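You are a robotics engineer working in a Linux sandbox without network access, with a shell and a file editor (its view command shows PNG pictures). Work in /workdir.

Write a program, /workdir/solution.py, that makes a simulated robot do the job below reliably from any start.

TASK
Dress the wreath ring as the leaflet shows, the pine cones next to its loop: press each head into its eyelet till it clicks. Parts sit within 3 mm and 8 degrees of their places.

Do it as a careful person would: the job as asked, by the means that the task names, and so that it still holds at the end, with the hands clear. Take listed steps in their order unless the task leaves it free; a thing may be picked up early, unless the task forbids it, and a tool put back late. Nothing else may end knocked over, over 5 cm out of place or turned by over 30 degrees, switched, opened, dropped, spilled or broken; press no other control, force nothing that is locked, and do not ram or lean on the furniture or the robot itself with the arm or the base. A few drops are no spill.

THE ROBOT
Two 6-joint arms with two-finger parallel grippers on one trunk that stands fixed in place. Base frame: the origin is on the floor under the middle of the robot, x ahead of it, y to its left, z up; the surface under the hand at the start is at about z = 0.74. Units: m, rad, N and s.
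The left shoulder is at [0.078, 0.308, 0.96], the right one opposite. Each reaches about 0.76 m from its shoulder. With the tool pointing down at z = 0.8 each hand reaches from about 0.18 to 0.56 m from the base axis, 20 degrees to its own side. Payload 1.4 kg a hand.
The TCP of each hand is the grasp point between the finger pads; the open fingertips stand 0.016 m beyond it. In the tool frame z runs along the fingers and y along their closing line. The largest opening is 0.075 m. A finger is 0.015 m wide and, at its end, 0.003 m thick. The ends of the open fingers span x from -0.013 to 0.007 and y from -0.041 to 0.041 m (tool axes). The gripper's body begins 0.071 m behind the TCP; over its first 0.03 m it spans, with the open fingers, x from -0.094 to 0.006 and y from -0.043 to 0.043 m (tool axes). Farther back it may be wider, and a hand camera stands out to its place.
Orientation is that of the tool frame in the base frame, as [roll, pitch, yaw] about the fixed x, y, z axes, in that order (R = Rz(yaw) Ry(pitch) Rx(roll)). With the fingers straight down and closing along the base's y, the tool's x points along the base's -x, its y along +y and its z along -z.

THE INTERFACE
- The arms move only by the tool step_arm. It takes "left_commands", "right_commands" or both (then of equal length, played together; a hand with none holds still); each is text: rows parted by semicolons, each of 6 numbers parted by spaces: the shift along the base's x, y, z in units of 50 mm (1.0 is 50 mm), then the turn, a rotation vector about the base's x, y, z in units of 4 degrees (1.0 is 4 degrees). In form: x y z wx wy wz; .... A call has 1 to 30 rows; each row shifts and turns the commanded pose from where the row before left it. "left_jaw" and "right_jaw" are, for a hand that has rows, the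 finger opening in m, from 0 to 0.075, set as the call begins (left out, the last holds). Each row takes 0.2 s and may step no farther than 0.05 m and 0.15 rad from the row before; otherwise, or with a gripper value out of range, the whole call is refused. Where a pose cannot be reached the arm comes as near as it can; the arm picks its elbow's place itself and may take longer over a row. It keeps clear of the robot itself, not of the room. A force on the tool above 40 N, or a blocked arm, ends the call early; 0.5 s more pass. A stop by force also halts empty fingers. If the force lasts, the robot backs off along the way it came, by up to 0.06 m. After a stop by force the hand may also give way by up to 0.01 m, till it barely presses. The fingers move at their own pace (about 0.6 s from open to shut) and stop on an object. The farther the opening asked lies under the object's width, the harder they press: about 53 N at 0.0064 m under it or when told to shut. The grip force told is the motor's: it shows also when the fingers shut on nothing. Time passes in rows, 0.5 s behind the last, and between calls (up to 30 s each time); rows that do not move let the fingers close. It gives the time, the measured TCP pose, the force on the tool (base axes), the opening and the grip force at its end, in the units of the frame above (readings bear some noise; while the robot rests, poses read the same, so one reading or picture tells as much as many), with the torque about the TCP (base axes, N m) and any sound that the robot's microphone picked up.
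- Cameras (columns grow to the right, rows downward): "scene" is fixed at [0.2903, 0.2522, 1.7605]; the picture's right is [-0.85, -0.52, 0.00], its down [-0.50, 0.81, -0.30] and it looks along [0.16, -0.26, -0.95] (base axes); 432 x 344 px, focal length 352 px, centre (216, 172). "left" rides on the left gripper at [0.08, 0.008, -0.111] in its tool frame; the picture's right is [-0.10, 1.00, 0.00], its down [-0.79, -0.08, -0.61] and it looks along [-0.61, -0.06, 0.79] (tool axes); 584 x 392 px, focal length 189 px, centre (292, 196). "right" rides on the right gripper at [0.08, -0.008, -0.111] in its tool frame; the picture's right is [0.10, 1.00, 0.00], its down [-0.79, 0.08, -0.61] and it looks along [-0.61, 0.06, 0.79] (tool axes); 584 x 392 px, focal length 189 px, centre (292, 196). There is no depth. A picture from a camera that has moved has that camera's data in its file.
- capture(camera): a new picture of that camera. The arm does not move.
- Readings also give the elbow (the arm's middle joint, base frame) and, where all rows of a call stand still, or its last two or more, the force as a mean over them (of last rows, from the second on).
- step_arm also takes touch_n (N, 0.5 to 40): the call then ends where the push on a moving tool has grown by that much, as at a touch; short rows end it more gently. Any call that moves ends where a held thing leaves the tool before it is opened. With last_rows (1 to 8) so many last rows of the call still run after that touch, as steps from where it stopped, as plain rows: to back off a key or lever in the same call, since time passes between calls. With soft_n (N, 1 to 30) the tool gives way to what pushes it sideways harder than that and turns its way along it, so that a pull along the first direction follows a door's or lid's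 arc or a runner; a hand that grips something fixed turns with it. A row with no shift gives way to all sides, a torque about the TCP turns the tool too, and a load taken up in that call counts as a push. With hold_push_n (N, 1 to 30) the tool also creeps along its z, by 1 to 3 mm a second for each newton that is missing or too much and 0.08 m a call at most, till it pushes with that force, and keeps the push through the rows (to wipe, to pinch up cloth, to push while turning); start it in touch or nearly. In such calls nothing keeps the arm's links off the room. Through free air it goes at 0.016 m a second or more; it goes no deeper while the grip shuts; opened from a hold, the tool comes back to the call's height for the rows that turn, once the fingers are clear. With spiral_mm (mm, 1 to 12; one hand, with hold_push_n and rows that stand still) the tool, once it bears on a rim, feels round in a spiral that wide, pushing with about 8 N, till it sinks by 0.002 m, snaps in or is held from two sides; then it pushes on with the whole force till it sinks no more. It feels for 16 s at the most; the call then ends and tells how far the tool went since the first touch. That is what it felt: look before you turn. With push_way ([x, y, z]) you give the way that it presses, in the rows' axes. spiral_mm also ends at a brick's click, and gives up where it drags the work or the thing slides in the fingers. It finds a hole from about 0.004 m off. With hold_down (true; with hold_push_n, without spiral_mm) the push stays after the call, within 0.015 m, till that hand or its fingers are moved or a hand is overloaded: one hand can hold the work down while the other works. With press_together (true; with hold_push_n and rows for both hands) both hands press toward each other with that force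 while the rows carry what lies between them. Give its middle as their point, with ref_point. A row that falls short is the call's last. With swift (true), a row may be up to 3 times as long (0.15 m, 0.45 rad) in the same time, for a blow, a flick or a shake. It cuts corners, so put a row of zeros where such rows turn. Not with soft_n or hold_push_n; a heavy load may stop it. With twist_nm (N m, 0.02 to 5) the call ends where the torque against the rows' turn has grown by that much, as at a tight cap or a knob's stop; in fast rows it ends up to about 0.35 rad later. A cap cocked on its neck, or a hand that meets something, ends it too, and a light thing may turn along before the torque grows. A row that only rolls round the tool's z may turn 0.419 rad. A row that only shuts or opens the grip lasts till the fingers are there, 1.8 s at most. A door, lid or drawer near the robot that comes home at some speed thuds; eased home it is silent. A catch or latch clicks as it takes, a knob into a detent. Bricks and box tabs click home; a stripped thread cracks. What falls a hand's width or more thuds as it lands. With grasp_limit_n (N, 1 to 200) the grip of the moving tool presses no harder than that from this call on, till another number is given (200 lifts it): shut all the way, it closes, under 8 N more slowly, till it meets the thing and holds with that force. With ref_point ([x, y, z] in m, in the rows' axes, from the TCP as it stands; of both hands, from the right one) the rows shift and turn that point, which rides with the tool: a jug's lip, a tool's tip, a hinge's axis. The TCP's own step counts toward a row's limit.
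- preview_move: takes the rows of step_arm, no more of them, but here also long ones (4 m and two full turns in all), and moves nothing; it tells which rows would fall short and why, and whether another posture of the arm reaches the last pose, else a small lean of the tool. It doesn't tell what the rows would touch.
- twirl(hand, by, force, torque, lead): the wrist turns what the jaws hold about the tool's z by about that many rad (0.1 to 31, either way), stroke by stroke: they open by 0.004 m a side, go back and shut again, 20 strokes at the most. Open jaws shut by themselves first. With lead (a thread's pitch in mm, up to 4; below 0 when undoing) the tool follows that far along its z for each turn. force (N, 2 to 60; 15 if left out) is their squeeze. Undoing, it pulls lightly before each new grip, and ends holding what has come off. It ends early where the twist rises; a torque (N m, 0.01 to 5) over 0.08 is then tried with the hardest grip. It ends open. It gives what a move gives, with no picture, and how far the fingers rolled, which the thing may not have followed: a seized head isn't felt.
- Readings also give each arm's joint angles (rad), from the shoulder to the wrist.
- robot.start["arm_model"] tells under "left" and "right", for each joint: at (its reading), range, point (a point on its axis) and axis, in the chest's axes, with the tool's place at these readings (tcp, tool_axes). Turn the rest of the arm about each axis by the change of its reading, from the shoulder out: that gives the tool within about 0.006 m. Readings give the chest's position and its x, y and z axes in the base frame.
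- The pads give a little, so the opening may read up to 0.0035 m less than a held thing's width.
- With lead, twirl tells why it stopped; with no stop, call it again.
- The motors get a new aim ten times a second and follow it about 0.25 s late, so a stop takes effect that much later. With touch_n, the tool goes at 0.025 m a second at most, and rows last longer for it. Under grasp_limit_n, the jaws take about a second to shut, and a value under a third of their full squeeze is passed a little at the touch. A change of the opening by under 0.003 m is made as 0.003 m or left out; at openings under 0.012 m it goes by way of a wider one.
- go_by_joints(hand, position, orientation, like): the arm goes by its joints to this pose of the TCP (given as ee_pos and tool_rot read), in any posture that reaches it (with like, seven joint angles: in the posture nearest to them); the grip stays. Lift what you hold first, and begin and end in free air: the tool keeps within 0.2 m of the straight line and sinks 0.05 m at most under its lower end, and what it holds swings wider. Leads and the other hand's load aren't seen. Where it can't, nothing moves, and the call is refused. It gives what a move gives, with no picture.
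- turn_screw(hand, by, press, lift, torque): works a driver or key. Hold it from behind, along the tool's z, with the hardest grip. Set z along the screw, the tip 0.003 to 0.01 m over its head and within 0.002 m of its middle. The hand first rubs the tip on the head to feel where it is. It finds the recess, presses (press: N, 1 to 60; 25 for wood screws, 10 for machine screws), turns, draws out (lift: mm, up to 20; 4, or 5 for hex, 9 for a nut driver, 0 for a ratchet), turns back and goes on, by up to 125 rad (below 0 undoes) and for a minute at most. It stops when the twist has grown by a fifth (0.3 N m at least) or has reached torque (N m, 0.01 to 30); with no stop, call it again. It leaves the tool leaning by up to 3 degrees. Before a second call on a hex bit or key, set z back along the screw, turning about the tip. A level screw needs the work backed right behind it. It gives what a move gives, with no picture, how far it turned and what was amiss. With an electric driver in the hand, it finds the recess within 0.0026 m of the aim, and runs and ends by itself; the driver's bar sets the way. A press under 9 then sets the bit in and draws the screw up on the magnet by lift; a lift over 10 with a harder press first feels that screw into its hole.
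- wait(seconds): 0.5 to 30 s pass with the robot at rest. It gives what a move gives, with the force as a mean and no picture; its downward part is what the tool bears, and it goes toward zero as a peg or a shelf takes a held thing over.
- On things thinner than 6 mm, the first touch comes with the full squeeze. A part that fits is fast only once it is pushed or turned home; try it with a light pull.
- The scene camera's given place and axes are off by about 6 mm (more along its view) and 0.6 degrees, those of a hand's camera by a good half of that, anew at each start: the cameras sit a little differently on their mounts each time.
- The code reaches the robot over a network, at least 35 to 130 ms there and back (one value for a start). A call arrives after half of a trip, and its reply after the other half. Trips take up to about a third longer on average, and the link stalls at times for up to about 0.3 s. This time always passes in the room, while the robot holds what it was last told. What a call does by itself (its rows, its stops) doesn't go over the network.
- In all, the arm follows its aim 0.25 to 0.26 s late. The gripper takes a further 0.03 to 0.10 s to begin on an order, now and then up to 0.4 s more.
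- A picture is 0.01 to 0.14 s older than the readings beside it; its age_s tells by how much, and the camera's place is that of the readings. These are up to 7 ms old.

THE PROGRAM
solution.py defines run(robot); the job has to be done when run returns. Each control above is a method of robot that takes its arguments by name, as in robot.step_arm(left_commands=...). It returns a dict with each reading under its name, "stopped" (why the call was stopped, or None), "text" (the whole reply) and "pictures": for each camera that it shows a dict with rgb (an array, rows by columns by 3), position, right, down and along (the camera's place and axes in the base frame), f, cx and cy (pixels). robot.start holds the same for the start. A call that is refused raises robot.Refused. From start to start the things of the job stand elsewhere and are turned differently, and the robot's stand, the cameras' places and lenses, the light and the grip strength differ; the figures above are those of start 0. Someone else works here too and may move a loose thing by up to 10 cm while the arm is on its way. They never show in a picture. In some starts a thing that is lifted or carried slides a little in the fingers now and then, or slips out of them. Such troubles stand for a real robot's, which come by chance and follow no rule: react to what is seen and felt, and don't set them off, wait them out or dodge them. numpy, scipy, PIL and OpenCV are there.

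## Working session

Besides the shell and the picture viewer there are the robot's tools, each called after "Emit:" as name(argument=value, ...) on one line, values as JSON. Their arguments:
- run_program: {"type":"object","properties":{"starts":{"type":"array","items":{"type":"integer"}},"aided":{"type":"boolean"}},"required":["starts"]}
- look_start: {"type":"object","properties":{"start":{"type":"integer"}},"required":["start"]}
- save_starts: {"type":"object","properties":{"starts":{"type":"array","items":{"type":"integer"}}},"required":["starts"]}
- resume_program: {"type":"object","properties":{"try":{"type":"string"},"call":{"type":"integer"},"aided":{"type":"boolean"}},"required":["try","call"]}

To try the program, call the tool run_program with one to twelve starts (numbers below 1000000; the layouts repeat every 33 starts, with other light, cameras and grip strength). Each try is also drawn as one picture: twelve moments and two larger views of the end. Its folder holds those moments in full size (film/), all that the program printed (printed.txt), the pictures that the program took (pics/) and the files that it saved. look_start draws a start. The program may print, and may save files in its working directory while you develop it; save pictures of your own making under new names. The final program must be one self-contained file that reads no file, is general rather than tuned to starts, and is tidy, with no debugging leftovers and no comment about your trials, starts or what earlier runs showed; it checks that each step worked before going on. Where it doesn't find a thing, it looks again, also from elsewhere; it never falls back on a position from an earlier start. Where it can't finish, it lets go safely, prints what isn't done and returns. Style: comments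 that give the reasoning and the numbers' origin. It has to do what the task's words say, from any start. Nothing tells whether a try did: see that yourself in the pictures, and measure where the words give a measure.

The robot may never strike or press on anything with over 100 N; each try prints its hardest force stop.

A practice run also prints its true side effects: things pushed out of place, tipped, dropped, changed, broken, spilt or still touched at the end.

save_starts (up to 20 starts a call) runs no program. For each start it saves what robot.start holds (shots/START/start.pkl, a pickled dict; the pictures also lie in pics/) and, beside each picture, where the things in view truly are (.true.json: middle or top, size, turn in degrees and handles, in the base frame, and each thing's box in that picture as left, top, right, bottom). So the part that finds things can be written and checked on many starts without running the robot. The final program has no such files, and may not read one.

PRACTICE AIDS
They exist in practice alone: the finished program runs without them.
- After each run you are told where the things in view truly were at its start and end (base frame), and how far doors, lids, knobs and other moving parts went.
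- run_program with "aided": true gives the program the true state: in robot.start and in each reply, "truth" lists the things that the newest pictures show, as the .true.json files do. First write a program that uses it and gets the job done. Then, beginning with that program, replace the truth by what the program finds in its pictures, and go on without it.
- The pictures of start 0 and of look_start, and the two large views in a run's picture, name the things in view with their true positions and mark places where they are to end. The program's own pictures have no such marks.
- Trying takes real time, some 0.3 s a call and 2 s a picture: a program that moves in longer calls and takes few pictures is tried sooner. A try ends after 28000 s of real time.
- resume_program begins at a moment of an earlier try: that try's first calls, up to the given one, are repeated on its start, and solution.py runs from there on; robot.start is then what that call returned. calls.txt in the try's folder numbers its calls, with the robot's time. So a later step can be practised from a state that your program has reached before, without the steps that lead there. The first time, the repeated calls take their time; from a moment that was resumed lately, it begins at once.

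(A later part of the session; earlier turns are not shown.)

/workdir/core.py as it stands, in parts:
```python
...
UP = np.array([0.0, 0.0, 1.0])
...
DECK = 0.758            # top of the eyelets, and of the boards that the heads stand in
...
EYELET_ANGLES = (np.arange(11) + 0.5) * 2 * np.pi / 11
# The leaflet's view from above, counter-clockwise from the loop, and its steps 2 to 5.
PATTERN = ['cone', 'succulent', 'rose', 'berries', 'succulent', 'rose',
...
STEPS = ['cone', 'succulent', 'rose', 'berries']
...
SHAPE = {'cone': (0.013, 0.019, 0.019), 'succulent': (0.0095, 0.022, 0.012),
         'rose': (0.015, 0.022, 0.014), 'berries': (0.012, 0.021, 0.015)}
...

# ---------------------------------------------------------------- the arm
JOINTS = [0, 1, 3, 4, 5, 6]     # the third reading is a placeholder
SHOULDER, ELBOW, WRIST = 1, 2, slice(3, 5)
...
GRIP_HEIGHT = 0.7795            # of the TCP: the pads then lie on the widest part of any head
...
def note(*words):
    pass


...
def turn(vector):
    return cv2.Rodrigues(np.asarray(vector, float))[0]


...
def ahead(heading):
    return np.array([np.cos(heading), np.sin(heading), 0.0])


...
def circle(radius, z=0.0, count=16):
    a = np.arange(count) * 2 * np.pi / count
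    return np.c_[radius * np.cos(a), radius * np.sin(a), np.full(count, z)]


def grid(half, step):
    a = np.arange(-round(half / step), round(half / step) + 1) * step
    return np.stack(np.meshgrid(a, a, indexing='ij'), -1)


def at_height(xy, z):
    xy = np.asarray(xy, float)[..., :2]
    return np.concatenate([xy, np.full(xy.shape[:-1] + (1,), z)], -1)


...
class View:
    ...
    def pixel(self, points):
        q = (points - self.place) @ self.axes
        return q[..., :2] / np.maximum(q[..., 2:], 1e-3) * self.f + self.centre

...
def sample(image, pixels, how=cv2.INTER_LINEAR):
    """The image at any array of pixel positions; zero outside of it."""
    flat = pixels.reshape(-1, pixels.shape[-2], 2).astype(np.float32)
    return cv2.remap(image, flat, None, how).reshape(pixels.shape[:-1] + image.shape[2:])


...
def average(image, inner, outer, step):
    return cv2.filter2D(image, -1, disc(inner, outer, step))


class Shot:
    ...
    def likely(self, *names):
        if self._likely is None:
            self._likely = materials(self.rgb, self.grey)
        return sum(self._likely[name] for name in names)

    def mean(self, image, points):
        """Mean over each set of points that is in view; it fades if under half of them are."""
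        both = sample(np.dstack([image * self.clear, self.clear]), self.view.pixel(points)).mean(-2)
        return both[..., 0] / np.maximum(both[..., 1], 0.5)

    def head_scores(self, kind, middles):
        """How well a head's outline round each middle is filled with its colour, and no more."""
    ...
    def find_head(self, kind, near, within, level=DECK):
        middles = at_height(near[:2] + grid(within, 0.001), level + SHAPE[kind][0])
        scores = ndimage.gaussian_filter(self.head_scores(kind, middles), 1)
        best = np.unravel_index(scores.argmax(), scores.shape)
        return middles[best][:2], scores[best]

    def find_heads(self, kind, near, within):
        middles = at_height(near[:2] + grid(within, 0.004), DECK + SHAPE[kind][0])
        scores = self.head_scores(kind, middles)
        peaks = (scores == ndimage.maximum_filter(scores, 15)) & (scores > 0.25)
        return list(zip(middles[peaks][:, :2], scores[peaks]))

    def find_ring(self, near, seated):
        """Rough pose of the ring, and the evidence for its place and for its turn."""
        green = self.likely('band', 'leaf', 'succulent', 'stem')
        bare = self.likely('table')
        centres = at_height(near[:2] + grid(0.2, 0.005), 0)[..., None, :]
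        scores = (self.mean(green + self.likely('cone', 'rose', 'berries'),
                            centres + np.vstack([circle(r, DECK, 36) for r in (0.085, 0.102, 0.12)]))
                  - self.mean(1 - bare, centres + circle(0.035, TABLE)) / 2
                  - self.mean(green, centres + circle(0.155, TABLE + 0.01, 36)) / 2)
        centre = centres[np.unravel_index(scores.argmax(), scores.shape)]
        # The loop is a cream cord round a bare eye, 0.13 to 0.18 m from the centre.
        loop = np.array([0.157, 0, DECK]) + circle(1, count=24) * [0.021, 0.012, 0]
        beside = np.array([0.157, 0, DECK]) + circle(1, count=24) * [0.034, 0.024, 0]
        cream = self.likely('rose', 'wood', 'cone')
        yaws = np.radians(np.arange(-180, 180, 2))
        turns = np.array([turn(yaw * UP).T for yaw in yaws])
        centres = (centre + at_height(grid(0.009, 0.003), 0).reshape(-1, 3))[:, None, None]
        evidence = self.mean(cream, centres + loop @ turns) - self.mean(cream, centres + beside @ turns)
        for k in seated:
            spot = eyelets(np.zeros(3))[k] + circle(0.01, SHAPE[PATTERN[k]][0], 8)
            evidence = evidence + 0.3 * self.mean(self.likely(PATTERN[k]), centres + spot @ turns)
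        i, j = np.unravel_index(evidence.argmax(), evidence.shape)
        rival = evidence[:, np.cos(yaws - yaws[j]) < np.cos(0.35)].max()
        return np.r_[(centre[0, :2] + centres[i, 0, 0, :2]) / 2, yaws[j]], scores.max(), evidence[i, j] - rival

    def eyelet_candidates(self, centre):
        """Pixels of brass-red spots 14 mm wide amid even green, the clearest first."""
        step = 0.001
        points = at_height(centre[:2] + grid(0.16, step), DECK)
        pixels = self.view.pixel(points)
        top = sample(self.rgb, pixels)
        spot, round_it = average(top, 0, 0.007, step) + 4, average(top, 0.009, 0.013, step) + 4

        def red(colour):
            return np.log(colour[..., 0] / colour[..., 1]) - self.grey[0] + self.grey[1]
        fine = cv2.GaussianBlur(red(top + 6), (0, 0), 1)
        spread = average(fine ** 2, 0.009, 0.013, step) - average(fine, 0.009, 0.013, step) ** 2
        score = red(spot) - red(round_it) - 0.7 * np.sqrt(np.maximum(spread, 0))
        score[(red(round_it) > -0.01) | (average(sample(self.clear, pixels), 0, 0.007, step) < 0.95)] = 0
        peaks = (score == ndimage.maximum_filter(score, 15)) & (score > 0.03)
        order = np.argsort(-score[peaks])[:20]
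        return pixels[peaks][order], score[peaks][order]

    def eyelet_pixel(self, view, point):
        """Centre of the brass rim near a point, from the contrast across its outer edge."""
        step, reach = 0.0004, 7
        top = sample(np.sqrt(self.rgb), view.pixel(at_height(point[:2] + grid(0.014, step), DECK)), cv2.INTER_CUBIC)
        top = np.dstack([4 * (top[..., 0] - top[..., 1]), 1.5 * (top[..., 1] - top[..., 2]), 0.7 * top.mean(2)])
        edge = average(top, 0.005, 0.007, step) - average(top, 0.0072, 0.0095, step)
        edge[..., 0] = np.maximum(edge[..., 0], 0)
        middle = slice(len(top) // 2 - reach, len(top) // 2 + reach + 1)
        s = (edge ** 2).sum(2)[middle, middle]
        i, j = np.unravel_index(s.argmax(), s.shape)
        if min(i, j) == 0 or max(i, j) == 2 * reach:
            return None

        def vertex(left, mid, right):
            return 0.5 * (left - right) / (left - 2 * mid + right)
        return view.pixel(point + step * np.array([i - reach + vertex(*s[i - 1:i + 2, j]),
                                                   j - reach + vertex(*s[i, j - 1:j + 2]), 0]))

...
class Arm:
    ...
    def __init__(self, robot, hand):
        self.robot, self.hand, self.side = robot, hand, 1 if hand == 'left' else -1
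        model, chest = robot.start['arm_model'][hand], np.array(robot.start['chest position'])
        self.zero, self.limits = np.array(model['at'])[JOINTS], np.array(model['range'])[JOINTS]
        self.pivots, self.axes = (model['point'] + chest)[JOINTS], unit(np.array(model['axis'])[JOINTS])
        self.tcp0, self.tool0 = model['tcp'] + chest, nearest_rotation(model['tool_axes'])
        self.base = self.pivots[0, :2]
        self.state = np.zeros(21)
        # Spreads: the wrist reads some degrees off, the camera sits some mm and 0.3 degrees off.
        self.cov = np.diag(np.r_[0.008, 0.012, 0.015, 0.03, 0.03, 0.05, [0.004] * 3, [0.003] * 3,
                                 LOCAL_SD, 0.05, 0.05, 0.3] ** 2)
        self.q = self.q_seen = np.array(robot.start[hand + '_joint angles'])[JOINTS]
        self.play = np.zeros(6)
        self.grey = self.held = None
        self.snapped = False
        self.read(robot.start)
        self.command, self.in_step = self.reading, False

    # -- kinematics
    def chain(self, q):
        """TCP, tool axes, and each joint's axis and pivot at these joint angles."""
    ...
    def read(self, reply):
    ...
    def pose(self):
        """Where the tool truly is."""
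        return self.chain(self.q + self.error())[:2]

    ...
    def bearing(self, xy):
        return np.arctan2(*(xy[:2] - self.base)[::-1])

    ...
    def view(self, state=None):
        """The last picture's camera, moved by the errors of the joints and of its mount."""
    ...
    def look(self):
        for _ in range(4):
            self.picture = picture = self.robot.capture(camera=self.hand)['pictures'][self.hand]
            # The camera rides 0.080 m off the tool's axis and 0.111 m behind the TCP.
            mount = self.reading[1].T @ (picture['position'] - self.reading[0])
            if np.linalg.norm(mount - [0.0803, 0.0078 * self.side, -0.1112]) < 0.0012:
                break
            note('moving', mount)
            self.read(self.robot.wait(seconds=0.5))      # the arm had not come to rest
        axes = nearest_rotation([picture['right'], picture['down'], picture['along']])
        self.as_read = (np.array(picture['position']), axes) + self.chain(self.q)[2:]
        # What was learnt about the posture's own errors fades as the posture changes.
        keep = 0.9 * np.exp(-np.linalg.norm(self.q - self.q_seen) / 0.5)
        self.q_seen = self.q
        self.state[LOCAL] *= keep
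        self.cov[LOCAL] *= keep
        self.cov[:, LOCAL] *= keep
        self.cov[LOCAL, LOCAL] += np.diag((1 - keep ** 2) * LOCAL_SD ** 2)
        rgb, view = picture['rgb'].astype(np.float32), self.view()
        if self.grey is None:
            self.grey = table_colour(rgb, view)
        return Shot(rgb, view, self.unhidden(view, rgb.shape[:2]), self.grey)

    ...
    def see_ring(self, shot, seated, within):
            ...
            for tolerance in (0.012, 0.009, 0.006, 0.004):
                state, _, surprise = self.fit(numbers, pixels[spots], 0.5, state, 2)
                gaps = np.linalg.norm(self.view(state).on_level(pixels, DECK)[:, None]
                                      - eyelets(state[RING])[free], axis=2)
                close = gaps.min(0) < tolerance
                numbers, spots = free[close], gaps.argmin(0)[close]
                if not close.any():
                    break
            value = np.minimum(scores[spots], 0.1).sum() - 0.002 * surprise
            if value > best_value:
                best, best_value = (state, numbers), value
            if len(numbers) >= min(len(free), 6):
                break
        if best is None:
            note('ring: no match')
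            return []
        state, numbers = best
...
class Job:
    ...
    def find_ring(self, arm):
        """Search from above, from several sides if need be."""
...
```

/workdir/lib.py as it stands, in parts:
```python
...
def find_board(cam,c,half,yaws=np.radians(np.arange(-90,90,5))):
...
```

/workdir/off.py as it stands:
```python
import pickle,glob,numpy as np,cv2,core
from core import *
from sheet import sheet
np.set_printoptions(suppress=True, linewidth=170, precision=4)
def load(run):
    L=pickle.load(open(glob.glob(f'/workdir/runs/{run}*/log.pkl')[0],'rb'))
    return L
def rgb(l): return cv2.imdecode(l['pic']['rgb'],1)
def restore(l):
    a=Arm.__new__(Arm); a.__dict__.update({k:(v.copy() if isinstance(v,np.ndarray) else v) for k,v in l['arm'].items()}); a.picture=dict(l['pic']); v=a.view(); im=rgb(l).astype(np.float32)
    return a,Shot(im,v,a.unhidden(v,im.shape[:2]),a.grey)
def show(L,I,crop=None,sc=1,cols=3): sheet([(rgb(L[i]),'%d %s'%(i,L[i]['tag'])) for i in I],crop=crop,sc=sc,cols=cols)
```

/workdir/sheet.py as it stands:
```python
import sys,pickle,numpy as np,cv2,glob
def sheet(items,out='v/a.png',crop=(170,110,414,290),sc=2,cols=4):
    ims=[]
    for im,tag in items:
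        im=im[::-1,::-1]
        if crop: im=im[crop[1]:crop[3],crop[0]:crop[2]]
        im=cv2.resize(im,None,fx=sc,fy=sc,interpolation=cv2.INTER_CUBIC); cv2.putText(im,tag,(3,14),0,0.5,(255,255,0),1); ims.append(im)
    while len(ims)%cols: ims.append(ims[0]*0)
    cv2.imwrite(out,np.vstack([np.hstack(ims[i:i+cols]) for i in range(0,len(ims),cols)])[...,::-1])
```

```bash
cd /workdir; cat > t.py <<'E'
import pickle,numpy as np
from scipy.optimize import minimize
np.set_printoptions(suppress=True,precision=2,linewidth=170)
D=pickle.load(open('/tmp/ey.pkl','rb'))
P=np.array([p[0] for x in D for p in x[2]]); S=np.array([p[1] for x in D for p in x[2]]); pi=np.array([j for j,x in enumerate(D) for p in x[2]])
N=[x[3].astype(np.float32) for x in D]
names='coreR coreL coreY rimR rimL rimY outR outL outY spR spL spY siR siL siY'.split()
for q in (2,50,98): print(q,dict(zip(names,np.percentile(P,q,0).round(2).tolist())))
allN=np.vstack(N); rng=np.random.default_rng(0)
def fit(cols):
    neg=allN[rng.choice(len(allN),20000)]
    for it in range(4):
        X=np.vstack([P,neg])[:,cols]; y=np.r_[np.ones(len(P)),-np.ones(len(neg))]
        def f(w):
            z=y*(X@w[1:]+w[0]); s=1/(1+np.exp(np.clip(z,-30,30)))
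            return np.logaddexp(0,-z).sum()+0.01*w[1:]@w[1:], -np.r_[(y*s).sum(),(y*s)@X]+0.02*np.r_[0,w[1:]]
        w=minimize(f,np.zeros(len(cols)+1),jac=True,method='L-BFGS-B').x
        z=allN[:,cols]@w[1:]+w[0]; neg=np.vstack([neg,allN[np.argsort(-z)[:1500]]])
    zp=P[:,cols]@w[1:]+w[0]
    rank=np.array([(N[j][:,cols]@w[1:]+w[0]>v).sum() for j,v in zip(pi,zp)])
    print([names[c] for c in cols],w,'\n   rank0 %.3f  <5 %.3f <20 %.3f'%((rank==0).mean(),(rank<5).mean(),(rank<20).mean()),'pos pct',np.percentile(zp,[1,5,50]),'negmax',np.percentile([(n[:,cols]@w[1:]+w[0]).max() for n in N],[50,90,99]))
I=names.index
fit(list(range(15)))
for c in ('rimR coreR spR outR','rimR coreL spL outR spR','rimR coreR coreL spL spR outR outY siL','rimR coreL spL spY outR outY siL siY','rimR coreR siL spL siY spY outR outY'): fit([I(k) for k in c.split()])
E
time python3 t.py
```

```text
2 {'coreR': 0.05000000074505806, 'coreL': -1.4600000381469727, 'coreY': 0.10999999940395355, 'rimR': 0.019999999552965164, 'rimL': -0.3499999940395355, 'rimY': 0.05000000074505806, 'outR': -0.15000000596046448, 'outL': -1.0199999809265137, 'outY': 0.05999999865889549, 'spR': 0.009999999776482582, 'spL': 0.019999999552965164, 'spY': 0.009999999776482582, 'siR': 0.019999999552965164, 'siL': 0.10999999940395355, 'siY': 0.03999999910593033}
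50 {'coreR': 0.15000000596046448, 'coreL': -0.7699999809265137, 'coreY': 0.25999999046325684, 'rimR': 0.10000000149011612, 'rimL': -0.14000000059604645, 'rimY': 0.10000000149011612, 'outR': -0.10000000149011612, 'outL': -0.25999999046325684, 'outY': 0.17000000178813934, 'spR': 0.019999999552965164, 'spL': 0.05000000074505806, 'spY': 0.019999999552965164, 'siR': 0.03999999910593033, 'siL': 0.33000001311302185, 'siY': 0.09000000357627869}
98 {'coreR': 0.2800000011920929, 'coreL': -0.20000000298023224, 'coreY': 0.4699999988079071, 'rimR': 0.20999999344348907, 'rimL': 0.4300000071525574, 'rimY': 0.20999999344348907, 'outR': -0.05000000074505806, 'outL': 0.15000000596046448, 'outY': 0.33000001311302185, 'spR': 0.05000000074505806, 'spL': 0.20999999344348907, 'spY': 0.09000000357627869, 'siR': 0.07000000029802322, 'siL': 0.7099999785423279, 'siY': 0.15000000596046448}
['coreR', 'coreL', 'coreY', 'rimR', 'rimL', 'rimY', 'outR', 'outL', 'outY', 'spR', 'spL', 'spY', 'siR', 'siL', 'siY'] [ -6.39  16.67  -3.58  27.85  29.27   5.94  37.27 -23.79   4.12   2.88 -37.66  -9.96 -62.78 -47.72   7.52 -24.41] 
   rank0 0.995  <5 0.999 <20 0.999 pos pct [-1.54  0.31  9.29] negmax [-4.43 -2.72  1.2 ]
['rimR', 'coreR', 'spR', 'outR'] [  -4.28   57.07   28.78 -128.98   -8.18] 
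   rank0 0.966  <5 0.988 <20 0.996 pos pct [-3.39 -1.93  3.53] negmax [-3.49 -1.45  2.08]
['rimR', 'coreL', 'spL', 'outR', 'spR'] [ -4.78  89.39  -5.69 -16.44 -12.3  -76.02] 
   rank0 0.983  <5 0.990 <20 0.992 pos pct [-3.63 -1.27  6.59] negmax [-3.67 -1.95  1.91]
['rimR', 'coreR', 'coreL', 'spL', 'spR', 'outR', 'outY', 'siL'] [ -5.48  64.21  17.33  -3.49 -17.83 -72.88 -11.6    2.93   5.76] 
   rank0 0.984  <5 0.988 <20 0.993 pos pct [-3.51 -1.12  7.02] negmax [-3.75 -2.08  2.22]
['rimR', 'coreL', 'spL', 'spY', 'outR', 'outY', 'siL', 'siY'] [ -6.11  62.39  -4.89 -15.03 -67.96  -4.12  11.87  -1.58  38.91] 
   rank0 0.975  <5 0.984 <20 0.990 pos pct [-3.76 -1.33  6.86] negmax [-3.28 -2.09  2.34]
['rimR', 'coreR', 'siL', 'spL', 'siY', 'spY', 'outR', 'outY'] [ -6.16  46.2   10.05   9.69 -19.46  41.17 -72.41  -3.55  11.76] 
   rank0 0.978  <5 0.984 <20 0.990 pos pct [-4.4  -1.49  6.55] negmax [-3.37 -2.16  0.77]
real	0m20.499s
user	0m23.322s
sys	0m4.314s
```

```bash
cd /workdir; grep -A70 "TASK right 8" runs/020_start5/notes.txt | grep -vE "moving|want" | cut -c1-110 | head -42; cat > t2.py <<'E'
from off import *
L=load('020_start5')
for i in range(61,73):
    a,shot=restore(L[i]); p=a.pose()[0]
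    t=min([t for t in L[i]['truth'] if t['name']=='cream rose'],key=lambda t:np.linalg.norm(np.array(t['centre'])-p))
    print(i,L[i]['tag'],t['centre'],t['tilt'],p,a.width)
show(L,[62,63,66,67,70,71,72],crop=(222,160,372,290),sc=2.4,cols=4)
E
python3 t2.py
```

```text
405.9 #60 TASK right 8 rose
413.7 #61 high [ 0.493 -0.243] 0.5785
416.1 #61 settle [-3.4  0.4 -2.8]
421.5 #62 at [-4. -2.] 0.4773 [-1.3  1.4 -0.7]
429.2 #63 stem rose [290.2 150.8] 0.89 [ 6.3 -0.5 -0. ] 0.0459
437.0 #64 stem rose [289.9 150. ] 0.7 [-1.1  0.1 -0. ] 0.0459
443.8 #65 ring 4 4 0 [ 0.4817 -0.0216  0.0366]
449.7 #66 ring 3 3 4 [ 0.4822 -0.0222  0.035 ]
452.2 #66 aim 3 [0.4255 0.3413] 12.0
453.3 #66 land 2.7
454.5 #66 land 3.0
466.6 #68 stem rose [289.9 149.9] 0.7 [-3.4  0.5  0. ] 0.0459
473.4 #69 ring 4 4 0 [ 0.4818 -0.0223  0.0354]
479.4 #70 ring 3 3 1 [ 0.482  -0.0227  0.0348]
484.1 #70 aim 5 [0.7793 0.0489] 12.1
485.2 #70 land 2.7
486.4 #70 land 8.5
489.7 #70 press 20 False 10.5
492.7 #70 press 25 False 10.3
494.2 #70 REGRIP
61 try_pick [0.508, -0.243, 0.766] 0 [ 0.4785 -0.2464  0.8703] 0.0678
62 try_pick [0.508, -0.243, 0.766] 0 [ 0.4868 -0.2422  0.7788] 0.0678
63 gauge [0.509, -0.241, 0.799] 9 [ 0.4878 -0.2416  0.8095] 0.0459
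64 gauge [0.385, -0.066, 0.854] 9 [ 0.3657 -0.0693  0.8645] 0.0459
65 place [0.497, -0.126, 0.852] 9 [ 0.4765 -0.1272  0.8617] 0.0459
66 place [0.51, -0.121, 0.793] 9 [ 0.4899 -0.1239  0.8028] 0.0459
67 place [0.508, -0.123, 0.78] 10 [ 0.4884 -0.1247  0.7903] 0.0459
68 gauge [0.387, -0.064, 0.852] 9 [ 0.3681 -0.067   0.8629] 0.0459
69 place [0.502, -0.124, 0.851] 11 [ 0.4826 -0.1248  0.8608] 0.0453
70 place [0.511, -0.12, 0.791] 11 [ 0.4918 -0.1222  0.8006] 0.0453
71 place [0.513, -0.124, 0.768] 0 [ 0.4931 -0.1221  0.7807] 0.0573
72 place [0.513, -0.124, 0.766] 0 [ 0.4964 -0.1261  0.7779] 0.0579
```

View /workdir/v/a.png

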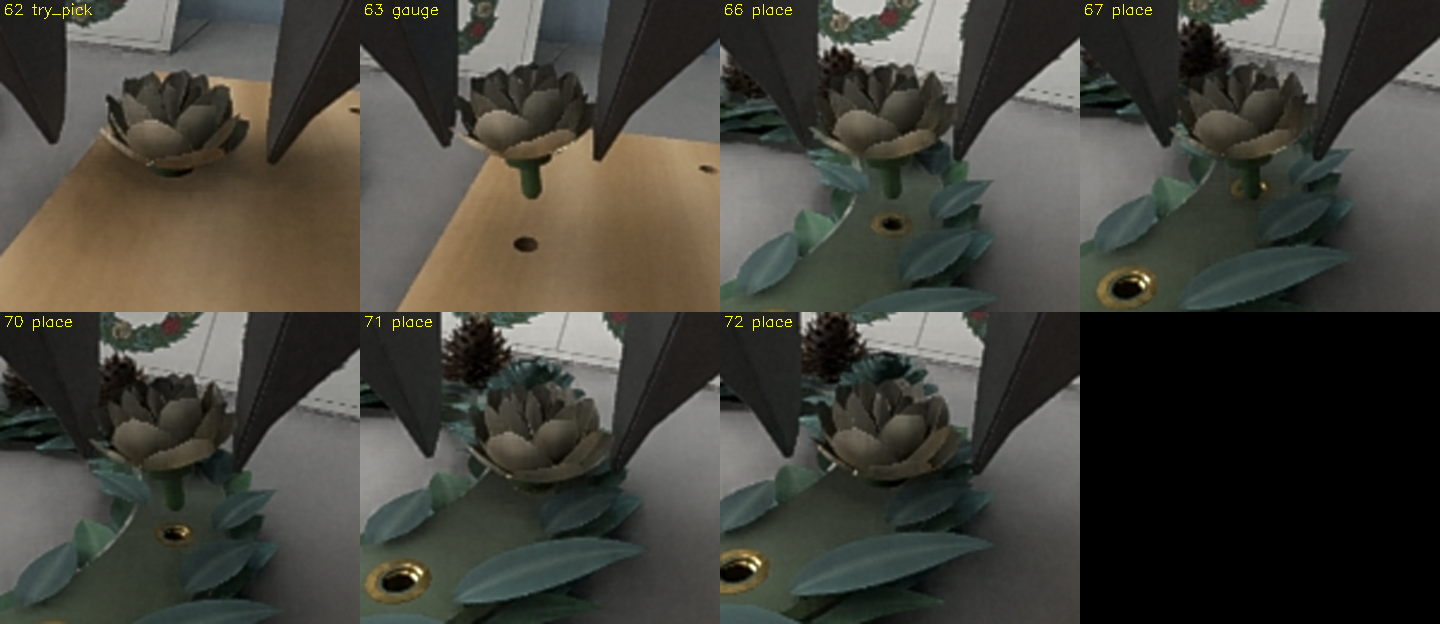

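```bash
cd /workdir; grep -A90 "TASK right 8" runs/020_start5/notes.txt | grep -E "press|HEARD|REGRIP|TASK" | cut -c1-110 | head -14; cat > t2.py <<'E'
from off import *
# rose grasps: tilt in hand, width, lateral offset seen
for d in sorted(glob.glob('runs/019*')+glob.glob('runs/020*')+glob.glob('runs/016*')):
    L=pickle.load(open(d+'/log.pkl','rb')); out=[]
    for i,l in enumerate(L):
        if l['tag']=='gauge' and L[i-1]['tag']=='try_pick':
            a,shot=restore(l); p,r=a.pose()
            t=min([t for t in l['truth'] if 'ring' not in t['name'] and 'board' not in t['name']],key=lambda t:np.linalg.norm(np.array(t['centre'])-p))
            if a.held in('rose','berries'):
                b,s0=restore(L[i-1]); p0,r0=b.pose(); xy,_=s0.find_head(a.held,p0,0.02); off=turn(-b.bearing(xy)*UP)@(at_height(xy,p0[2])-p0)
                out.append(f"{a.held[0]} t{t['tilt']} w{a.width*1e3:.1f} ({off[0]*1e3:.0f},{off[1]*1e3:.0f},{(p0[2]-GRIP_HEIGHT)*1e3:.0f})")
    print(d[5:],' | '.join(out))
E
python3 t2.py
```

```text
405.9 #60 TASK right 8 rose
489.7 #70 press 20 False 10.5
492.7 #70 press 25 False 10.3
494.2 #70 REGRIP
504.3 #71 press 22 False 13.7
507.2 #71 press 26 False 14.5
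510.6 #71 press 30 False 14.7
512.2 #71 HEARD ['heard: snap']
512.2 #71 REGRIP
522.3 #72 press 26 True 14.7
528.0 #72 TASK left 2 rose
016_start2 r t0 w47.1 (-1,-3,1) | r t6 w45.6 (3,1,0)
019_start2 r t1 w47.1 (-3,-0,0) | r t2 w45.9 (-0,-2,-1) | r t1 w46.2 (5,-0,-1) | b t1 w45.6 (8,-2,2) | b t0 w45.9 (11,-3,-1)
019_start3 r t1 w47.0 (-4,-0,-2) | r t1 w46.1 (-1,-1,-1) | r t1 w47.0 (5,-0,-0) | b t1 w46.8 (12,-1,-0) | b t0 w46.1 (10,2,-1)
019_start4 r t0 w46.3 (0,1,-2) | r t0 w46.7 (0,0,0) | r t0 w45.8 (-0,1,-1) | b t0 w45.6 (9,0,-1) | b t0 w46.6 (6,1,0)
020_start0 r t0 w46.0 (-2,0,0) | r t0 w47.0 (-0,-2,-2) | r t3 w45.8 (5,2,-1) | b t0 w46.4 (11,-1,-1) | b t1 w46.8 (12,1,-1)
020_start1 r t1 w46.9 (6,2,0) | r t0 w46.9 (16,-0,-1) | r t0 w47.3 (4,2,-1) | b t1 w46.5 (9,-2,-1) | b t0 w46.5 (11,-1,-1)
020_start13 r t0 w46.8 (2,-1,1)
020_start5 r t1 w47.1 (1,-2,-1) | r t9 w45.9 (2,-3,-1) | r t0 w46.2 (-4,-0,1) | b t1 w45.9 (10,-0,-1) | b t4 w45.9 (10,-1,-0)
020_start6 
020_start7 
020_start8 r t1 w46.0 (6,-0,-1) | r t1 w46.5 (1,-1,-2) | r t1 w47.1 (7,-2,0) | b t0 w46.9 (9,1,1) | b t1 w45.8 (10,-2,-2)
020_start9 r t0 w46.1 (-2,-1,0) | r t1 w47.0 (-3,-2,-1) | r t0 w46.6 (5,-0,-1) | b t1 w46.4 (12,-1,-1) | b t0 w46.9 (8,0,-1)
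```

```bash
cd /workdir; python3 - <<'E'
s=open('core.py').read()
def rep(a,b,n=1):
    global s
    assert s.count(a)>=1,a
    s=s.replace(a,b)
def between(a,b,new):
    global s
    i=s.index(a); j=s.index(b,i); s=s[:i]+new+s[j:]

rep('''# The leaflet's view from above''','''BOARD = np.array([0.112, 0.068])    # half size of a board, and its two rows of three holes
BOARD_HOLES = np.array([[x, y, 0] for x in (-0.078, 0, 0.078) for y in (-0.038, 0.038)])
# The leaflet's view from above''')
rep('''# ---------------------------------------------------------------- the arm
JOINTS''','''# Log odds of an eyelet, a logistic fit to pictures of the ring in sun and shade.  The
# columns weigh log(R/G), log G and log(G/B).
EYELET_BIAS = -6.4
EYELET_WEIGHTS = np.array([[17, -3.6, 28],      # the hole, less the band round it
                           [29, 5.9, 37],       # the brass rim, less the band
                           [-24, 4.1, 3],       # the band
                           [-38, -10, -63],     # the spread in the band
                           [-48, 7.5, -24]])    # the spread within the eyelet

# ---------------------------------------------------------------- the arm
JOINTS''')

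between('    def find_heads(self','    def find_ring(self, near, seated)','''    def find_board(self, near):
        """Pose of the board near a place, the evidence for it, and its heads as (kind, place)."""
        step = 0.004
        spots = near[:2] + grid(0.26, step)
        scores = np.array([self.head_scores(kind, at_height(spots, DECK + SHAPE[kind][0])) for kind in STEPS])
        heads = np.maximum(ndimage.maximum_filter(scores.max(0), 3) - 0.25, 0)
        wood = sample(self.likely('wood') * self.clear, self.view.pixel(at_height(spots, DECK)))
        offsets, fits = at_height(grid(0.16, step), 0), []
        yaws = np.radians(np.arange(0, 180, 3))
        for yaw in yaws:
            local = offsets @ turn(yaw * UP)
            beyond = (abs(local[..., :2]) - BOARD).max(2)
            inside, border = beyond < 0, (beyond > 0) & (beyond < 0.02)
            holes = np.zeros(inside.shape, np.float32)
            holes[tuple((BOARD_HOLES @ turn(-yaw * UP) / step + len(holes) // 2).round().astype(int).T[:2])] = 1
            fits.append(cv2.filter2D(heads, -1, holes, borderType=cv2.BORDER_CONSTANT)
                        + 2 * cv2.filter2D(wood, -1, inside / inside.sum() - border / border.sum(),
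                                           borderType=cv2.BORDER_CONSTANT))
        fits = np.array(fits) * (abs(spots - near[:2]).max(2) < 0.16)
        n, i, j = np.unravel_index(fits.argmax(), fits.shape)
        found = []
        for hole in spots[i, j] + (BOARD_HOLES @ turn(-yaws[n] * UP))[:, :2]:
            close = np.linalg.norm(spots - hole, axis=2) < 0.012
            kind, best = np.unravel_index(scores[:, close].argmax(), (len(STEPS), close.sum()))
            note('hole', STEPS[kind], spots[close][best], round(float(scores[:, close].max()), 2))
            if scores[:, close].max() > 0.25:
                found.append((STEPS[kind], spots[close][best]))
        return np.r_[spots[i, j], yaws[n]], fits.max(), found

''')

between('    def eyelet_candidates(','    def eyelet_pixel(','''    def eyelet_candidates(self, centre):
        """Pixels that look like eyelets and their log odds, the clearest first."""
        step = 0.001
        pixels = self.view.pixel(at_height(centre[:2] + grid(0.16, step), DECK))
        log = np.log(cv2.GaussianBlur(sample(self.rgb, pixels), (0, 0), 0.7) + 6) - self.grey
        top = np.dstack([log[..., 0] - log[..., 1], log[..., 1], log[..., 1] - log[..., 2]])

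        def spread(*ring):
            return np.sqrt(np.maximum(average(top ** 2, *ring, step) - average(top, *ring, step) ** 2, 0))
        band = average(top, 0.008, 0.0115, step)
        cues = (average(top, 0, 0.003, step) - band, average(top, 0.004, 0.007, step) - band,
                band, spread(0.008, 0.0115), spread(0, 0.007))
        odds = EYELET_BIAS + sum(cue @ weights for cue, weights in zip(cues, EYELET_WEIGHTS))
        odds[average(sample(self.clear, pixels), 0, 0.007, step) < 0.95] = -99
        peaks = (odds == ndimage.maximum_filter(odds, 21)) & (odds > -2)
        order = np.argsort(-odds[peaks])[:20]
        return pixels[peaks][order], odds[peaks][order]

''')
rep("value = np.minimum(scores[spots], 0.1).sum() - 0.002 * surprise","value = np.minimum(scores[spots] + 3, 8).sum() - 0.15 * surprise")

rep('''        self.command, self.in_step = self.reading, False

    # -- kinematics''','''        self.command, self.in_step = self.reading, False
        self.mount = self.camera_in_tool(robot.start['pictures'][hand])

    # -- kinematics''')
between('''            # The camera rides 0.080 m''','''            note('moving\'''','''            if np.linalg.norm(self.camera_in_tool(picture) - self.mount) < 0.0008:
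                break
''')
rep("note('moving', mount)","note('moving', self.camera_in_tool(picture) - self.mount)")
rep('''    def look(self):
''','''    def camera_in_tool(self, picture):
        return self.reading[1].T @ (picture['position'] - self.reading[0])

    def look(self):
''')
open('core.py','w').write(s)
E
cat > t2.py <<'E'
from off import *
import time,core
rec=[]
core.note=lambda *w: rec.append(w)
for d in sorted(glob.glob('runs/019*')+glob.glob('runs/020*')):
    L=pickle.load(open(d+'/log.pkl','rb')); notes=open(d+'/notes.txt').read()
    idx=sorted({int(l.split()[1][1:]) for l in notes.split('\n') if ' head ' in l})
    for i in idx:
        a,shot=restore(L[i]); rec.clear(); t0=time.time()
        pose,ev,found=shot.find_board(np.array([0.52,0.27*a.side]))
        tb=[t for t in L[i]['truth'] if t['name']=='drilled board' and t['centre'][1]*a.side>0][0]
        th=[t for t in L[i]['truth'] if t['name'].split()[0] in('pine','teal','cream','red') and t['centre'][1]*a.side>0.17]
        print(d[5:],i,((pose[:2]-tb['centre'][:2])*1e3).round(),round((np.degrees(pose[2])-tb['yaw'])%180-90),round(ev,2),len(found),len(th),' '.join(f'{r[1][0]}{r[3]:.2f}' for r in rec),round(time.time()-t0,1))
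E
python3 t2.py
```

```text
019_start2 6 [-11.   2.] 0 3.07 6 6 c0.61 s0.71 r0.44 s0.63 s0.70 b0.78 2.0
019_start2 13 [-12.  -4.] -4 3.08 5 5 b0.88 r0.56 s0.75 r0.48 r0.06 c0.66 1.9
019_start2 45 [-10.   0.] 0 2.54 3 3 r0.02 r0.02 r0.52 r0.01 s0.69 b0.82 2.0
019_start3 6 [-10.  -9.] 1 3.36 6 6 b0.82 s0.79 s0.73 r0.44 s0.82 c0.59 1.9
019_start3 13 [-7. -2.] 2 2.86 5 5 c0.65 r0.01 r0.50 s0.69 r0.51 b0.82 1.9
019_start4 6 [-5.  4.] 2 2.95 6 6 c0.55 s0.71 r0.42 s0.64 s0.67 b0.76 1.9
019_start4 13 [-14.  -1.] 1 2.86 5 5 c0.67 r0.00 r0.45 s0.69 r0.53 b0.80 1.9
019_start4 35 [-5.  4.] 2 3.33 6 6 c0.62 s0.79 r0.49 s0.66 s0.70 b0.78 1.4
020_start0 6 [-10.   9.] 2 3.6 6 6 c0.61 s0.84 r0.54 s0.72 s0.70 b0.80 1.3
020_start0 13 [3. 2.] 1 2.41 5 5 c0.57 r0.01 r0.38 s0.62 r0.44 b0.80 1.5
020_start1 6 [-17.  10.] 0 3.33 6 6 c0.55 s0.81 r0.42 s0.74 s0.73 b0.78 1.5
020_start1 13 [-11.   2.] 1 3.37 5 5 c0.63 r0.01 r0.58 s0.82 r0.60 b0.89 1.4
020_start13 7 [-2.  6.] 0 2.89 6 6 c0.63 s0.68 r0.44 s0.52 s0.64 b0.77 1.4
020_start13 14 [ 3. -2.] -1 2.23 5 5 c0.63 r0.02 r0.56 s0.46 r0.51 b0.82 1.4
020_start13 72 [3. 2.] 2 1.88 3 3 r0.03 r0.02 r0.51 r0.15 r0.45 b0.77 1.4
020_start13 74 [ 3. -2.] 2 1.91 3 3 r0.02 r0.01 r0.44 r0.12 r0.50 b0.78 1.3Traceback (most recent call last):
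  File "/workdir/t2.py", line 11, in <module>
    tb=[t for t in L[i]['truth'] if t['name']=='drilled board' and t['centre'][1]*a.side>0][0]
       ~~~~~~~~~~~~~~~~~~~~~~~~~~~~~~~~~~~~~~~~~~~~~~~~~~~~~~~~~~~~~~~~~~~~~~~~~~~~~~~~~~~~^^^
IndexError: list index out of range
```

```bash
cd /workdir; cat > t2.py <<'E'
from off import *
V=[];W=[];rng=np.random.default_rng(0)
for d in sorted(glob.glob('runs/019*')+glob.glob('runs/020*')):
    L=pickle.load(open(d+'/log.pkl','rb'))
    for i,l in enumerate(L):
        if l['tag']!='place': continue
        a,shot=restore(l)
        def cover(c):
            pts=at_height(c,0)+np.vstack([circle(r,DECK,48) for r in (0.092,0.112)])
            cl=sample(shot.clear,shot.view.pixel(pts)[None])[0]
            return (sample(shot.likely('table','wood'),shot.view.pixel(pts)[None])[0]*cl).sum()/max(cl.sum(),1),cl.mean()
        v,c=cover(l['ring']); V.append((v,c,a.pose()[0][2]))
        ang=rng.uniform(0,7); W.append(cover(l['ring'][:2]+0.04*ahead(ang)[:2])[0])
V=np.array(V); print(np.percentile(V[:,0],[50,90,99,100]),np.percentile(V[:,1],[0,5,50]),np.percentile(W,[0,1,5,25,50]))
E
python3 t2.py
```

```text
[0.0051 0.021  0.0345 0.0354] [0.4479 0.4688 0.6875] [0.0002 0.0014 0.0128 0.1205 0.1688]
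```

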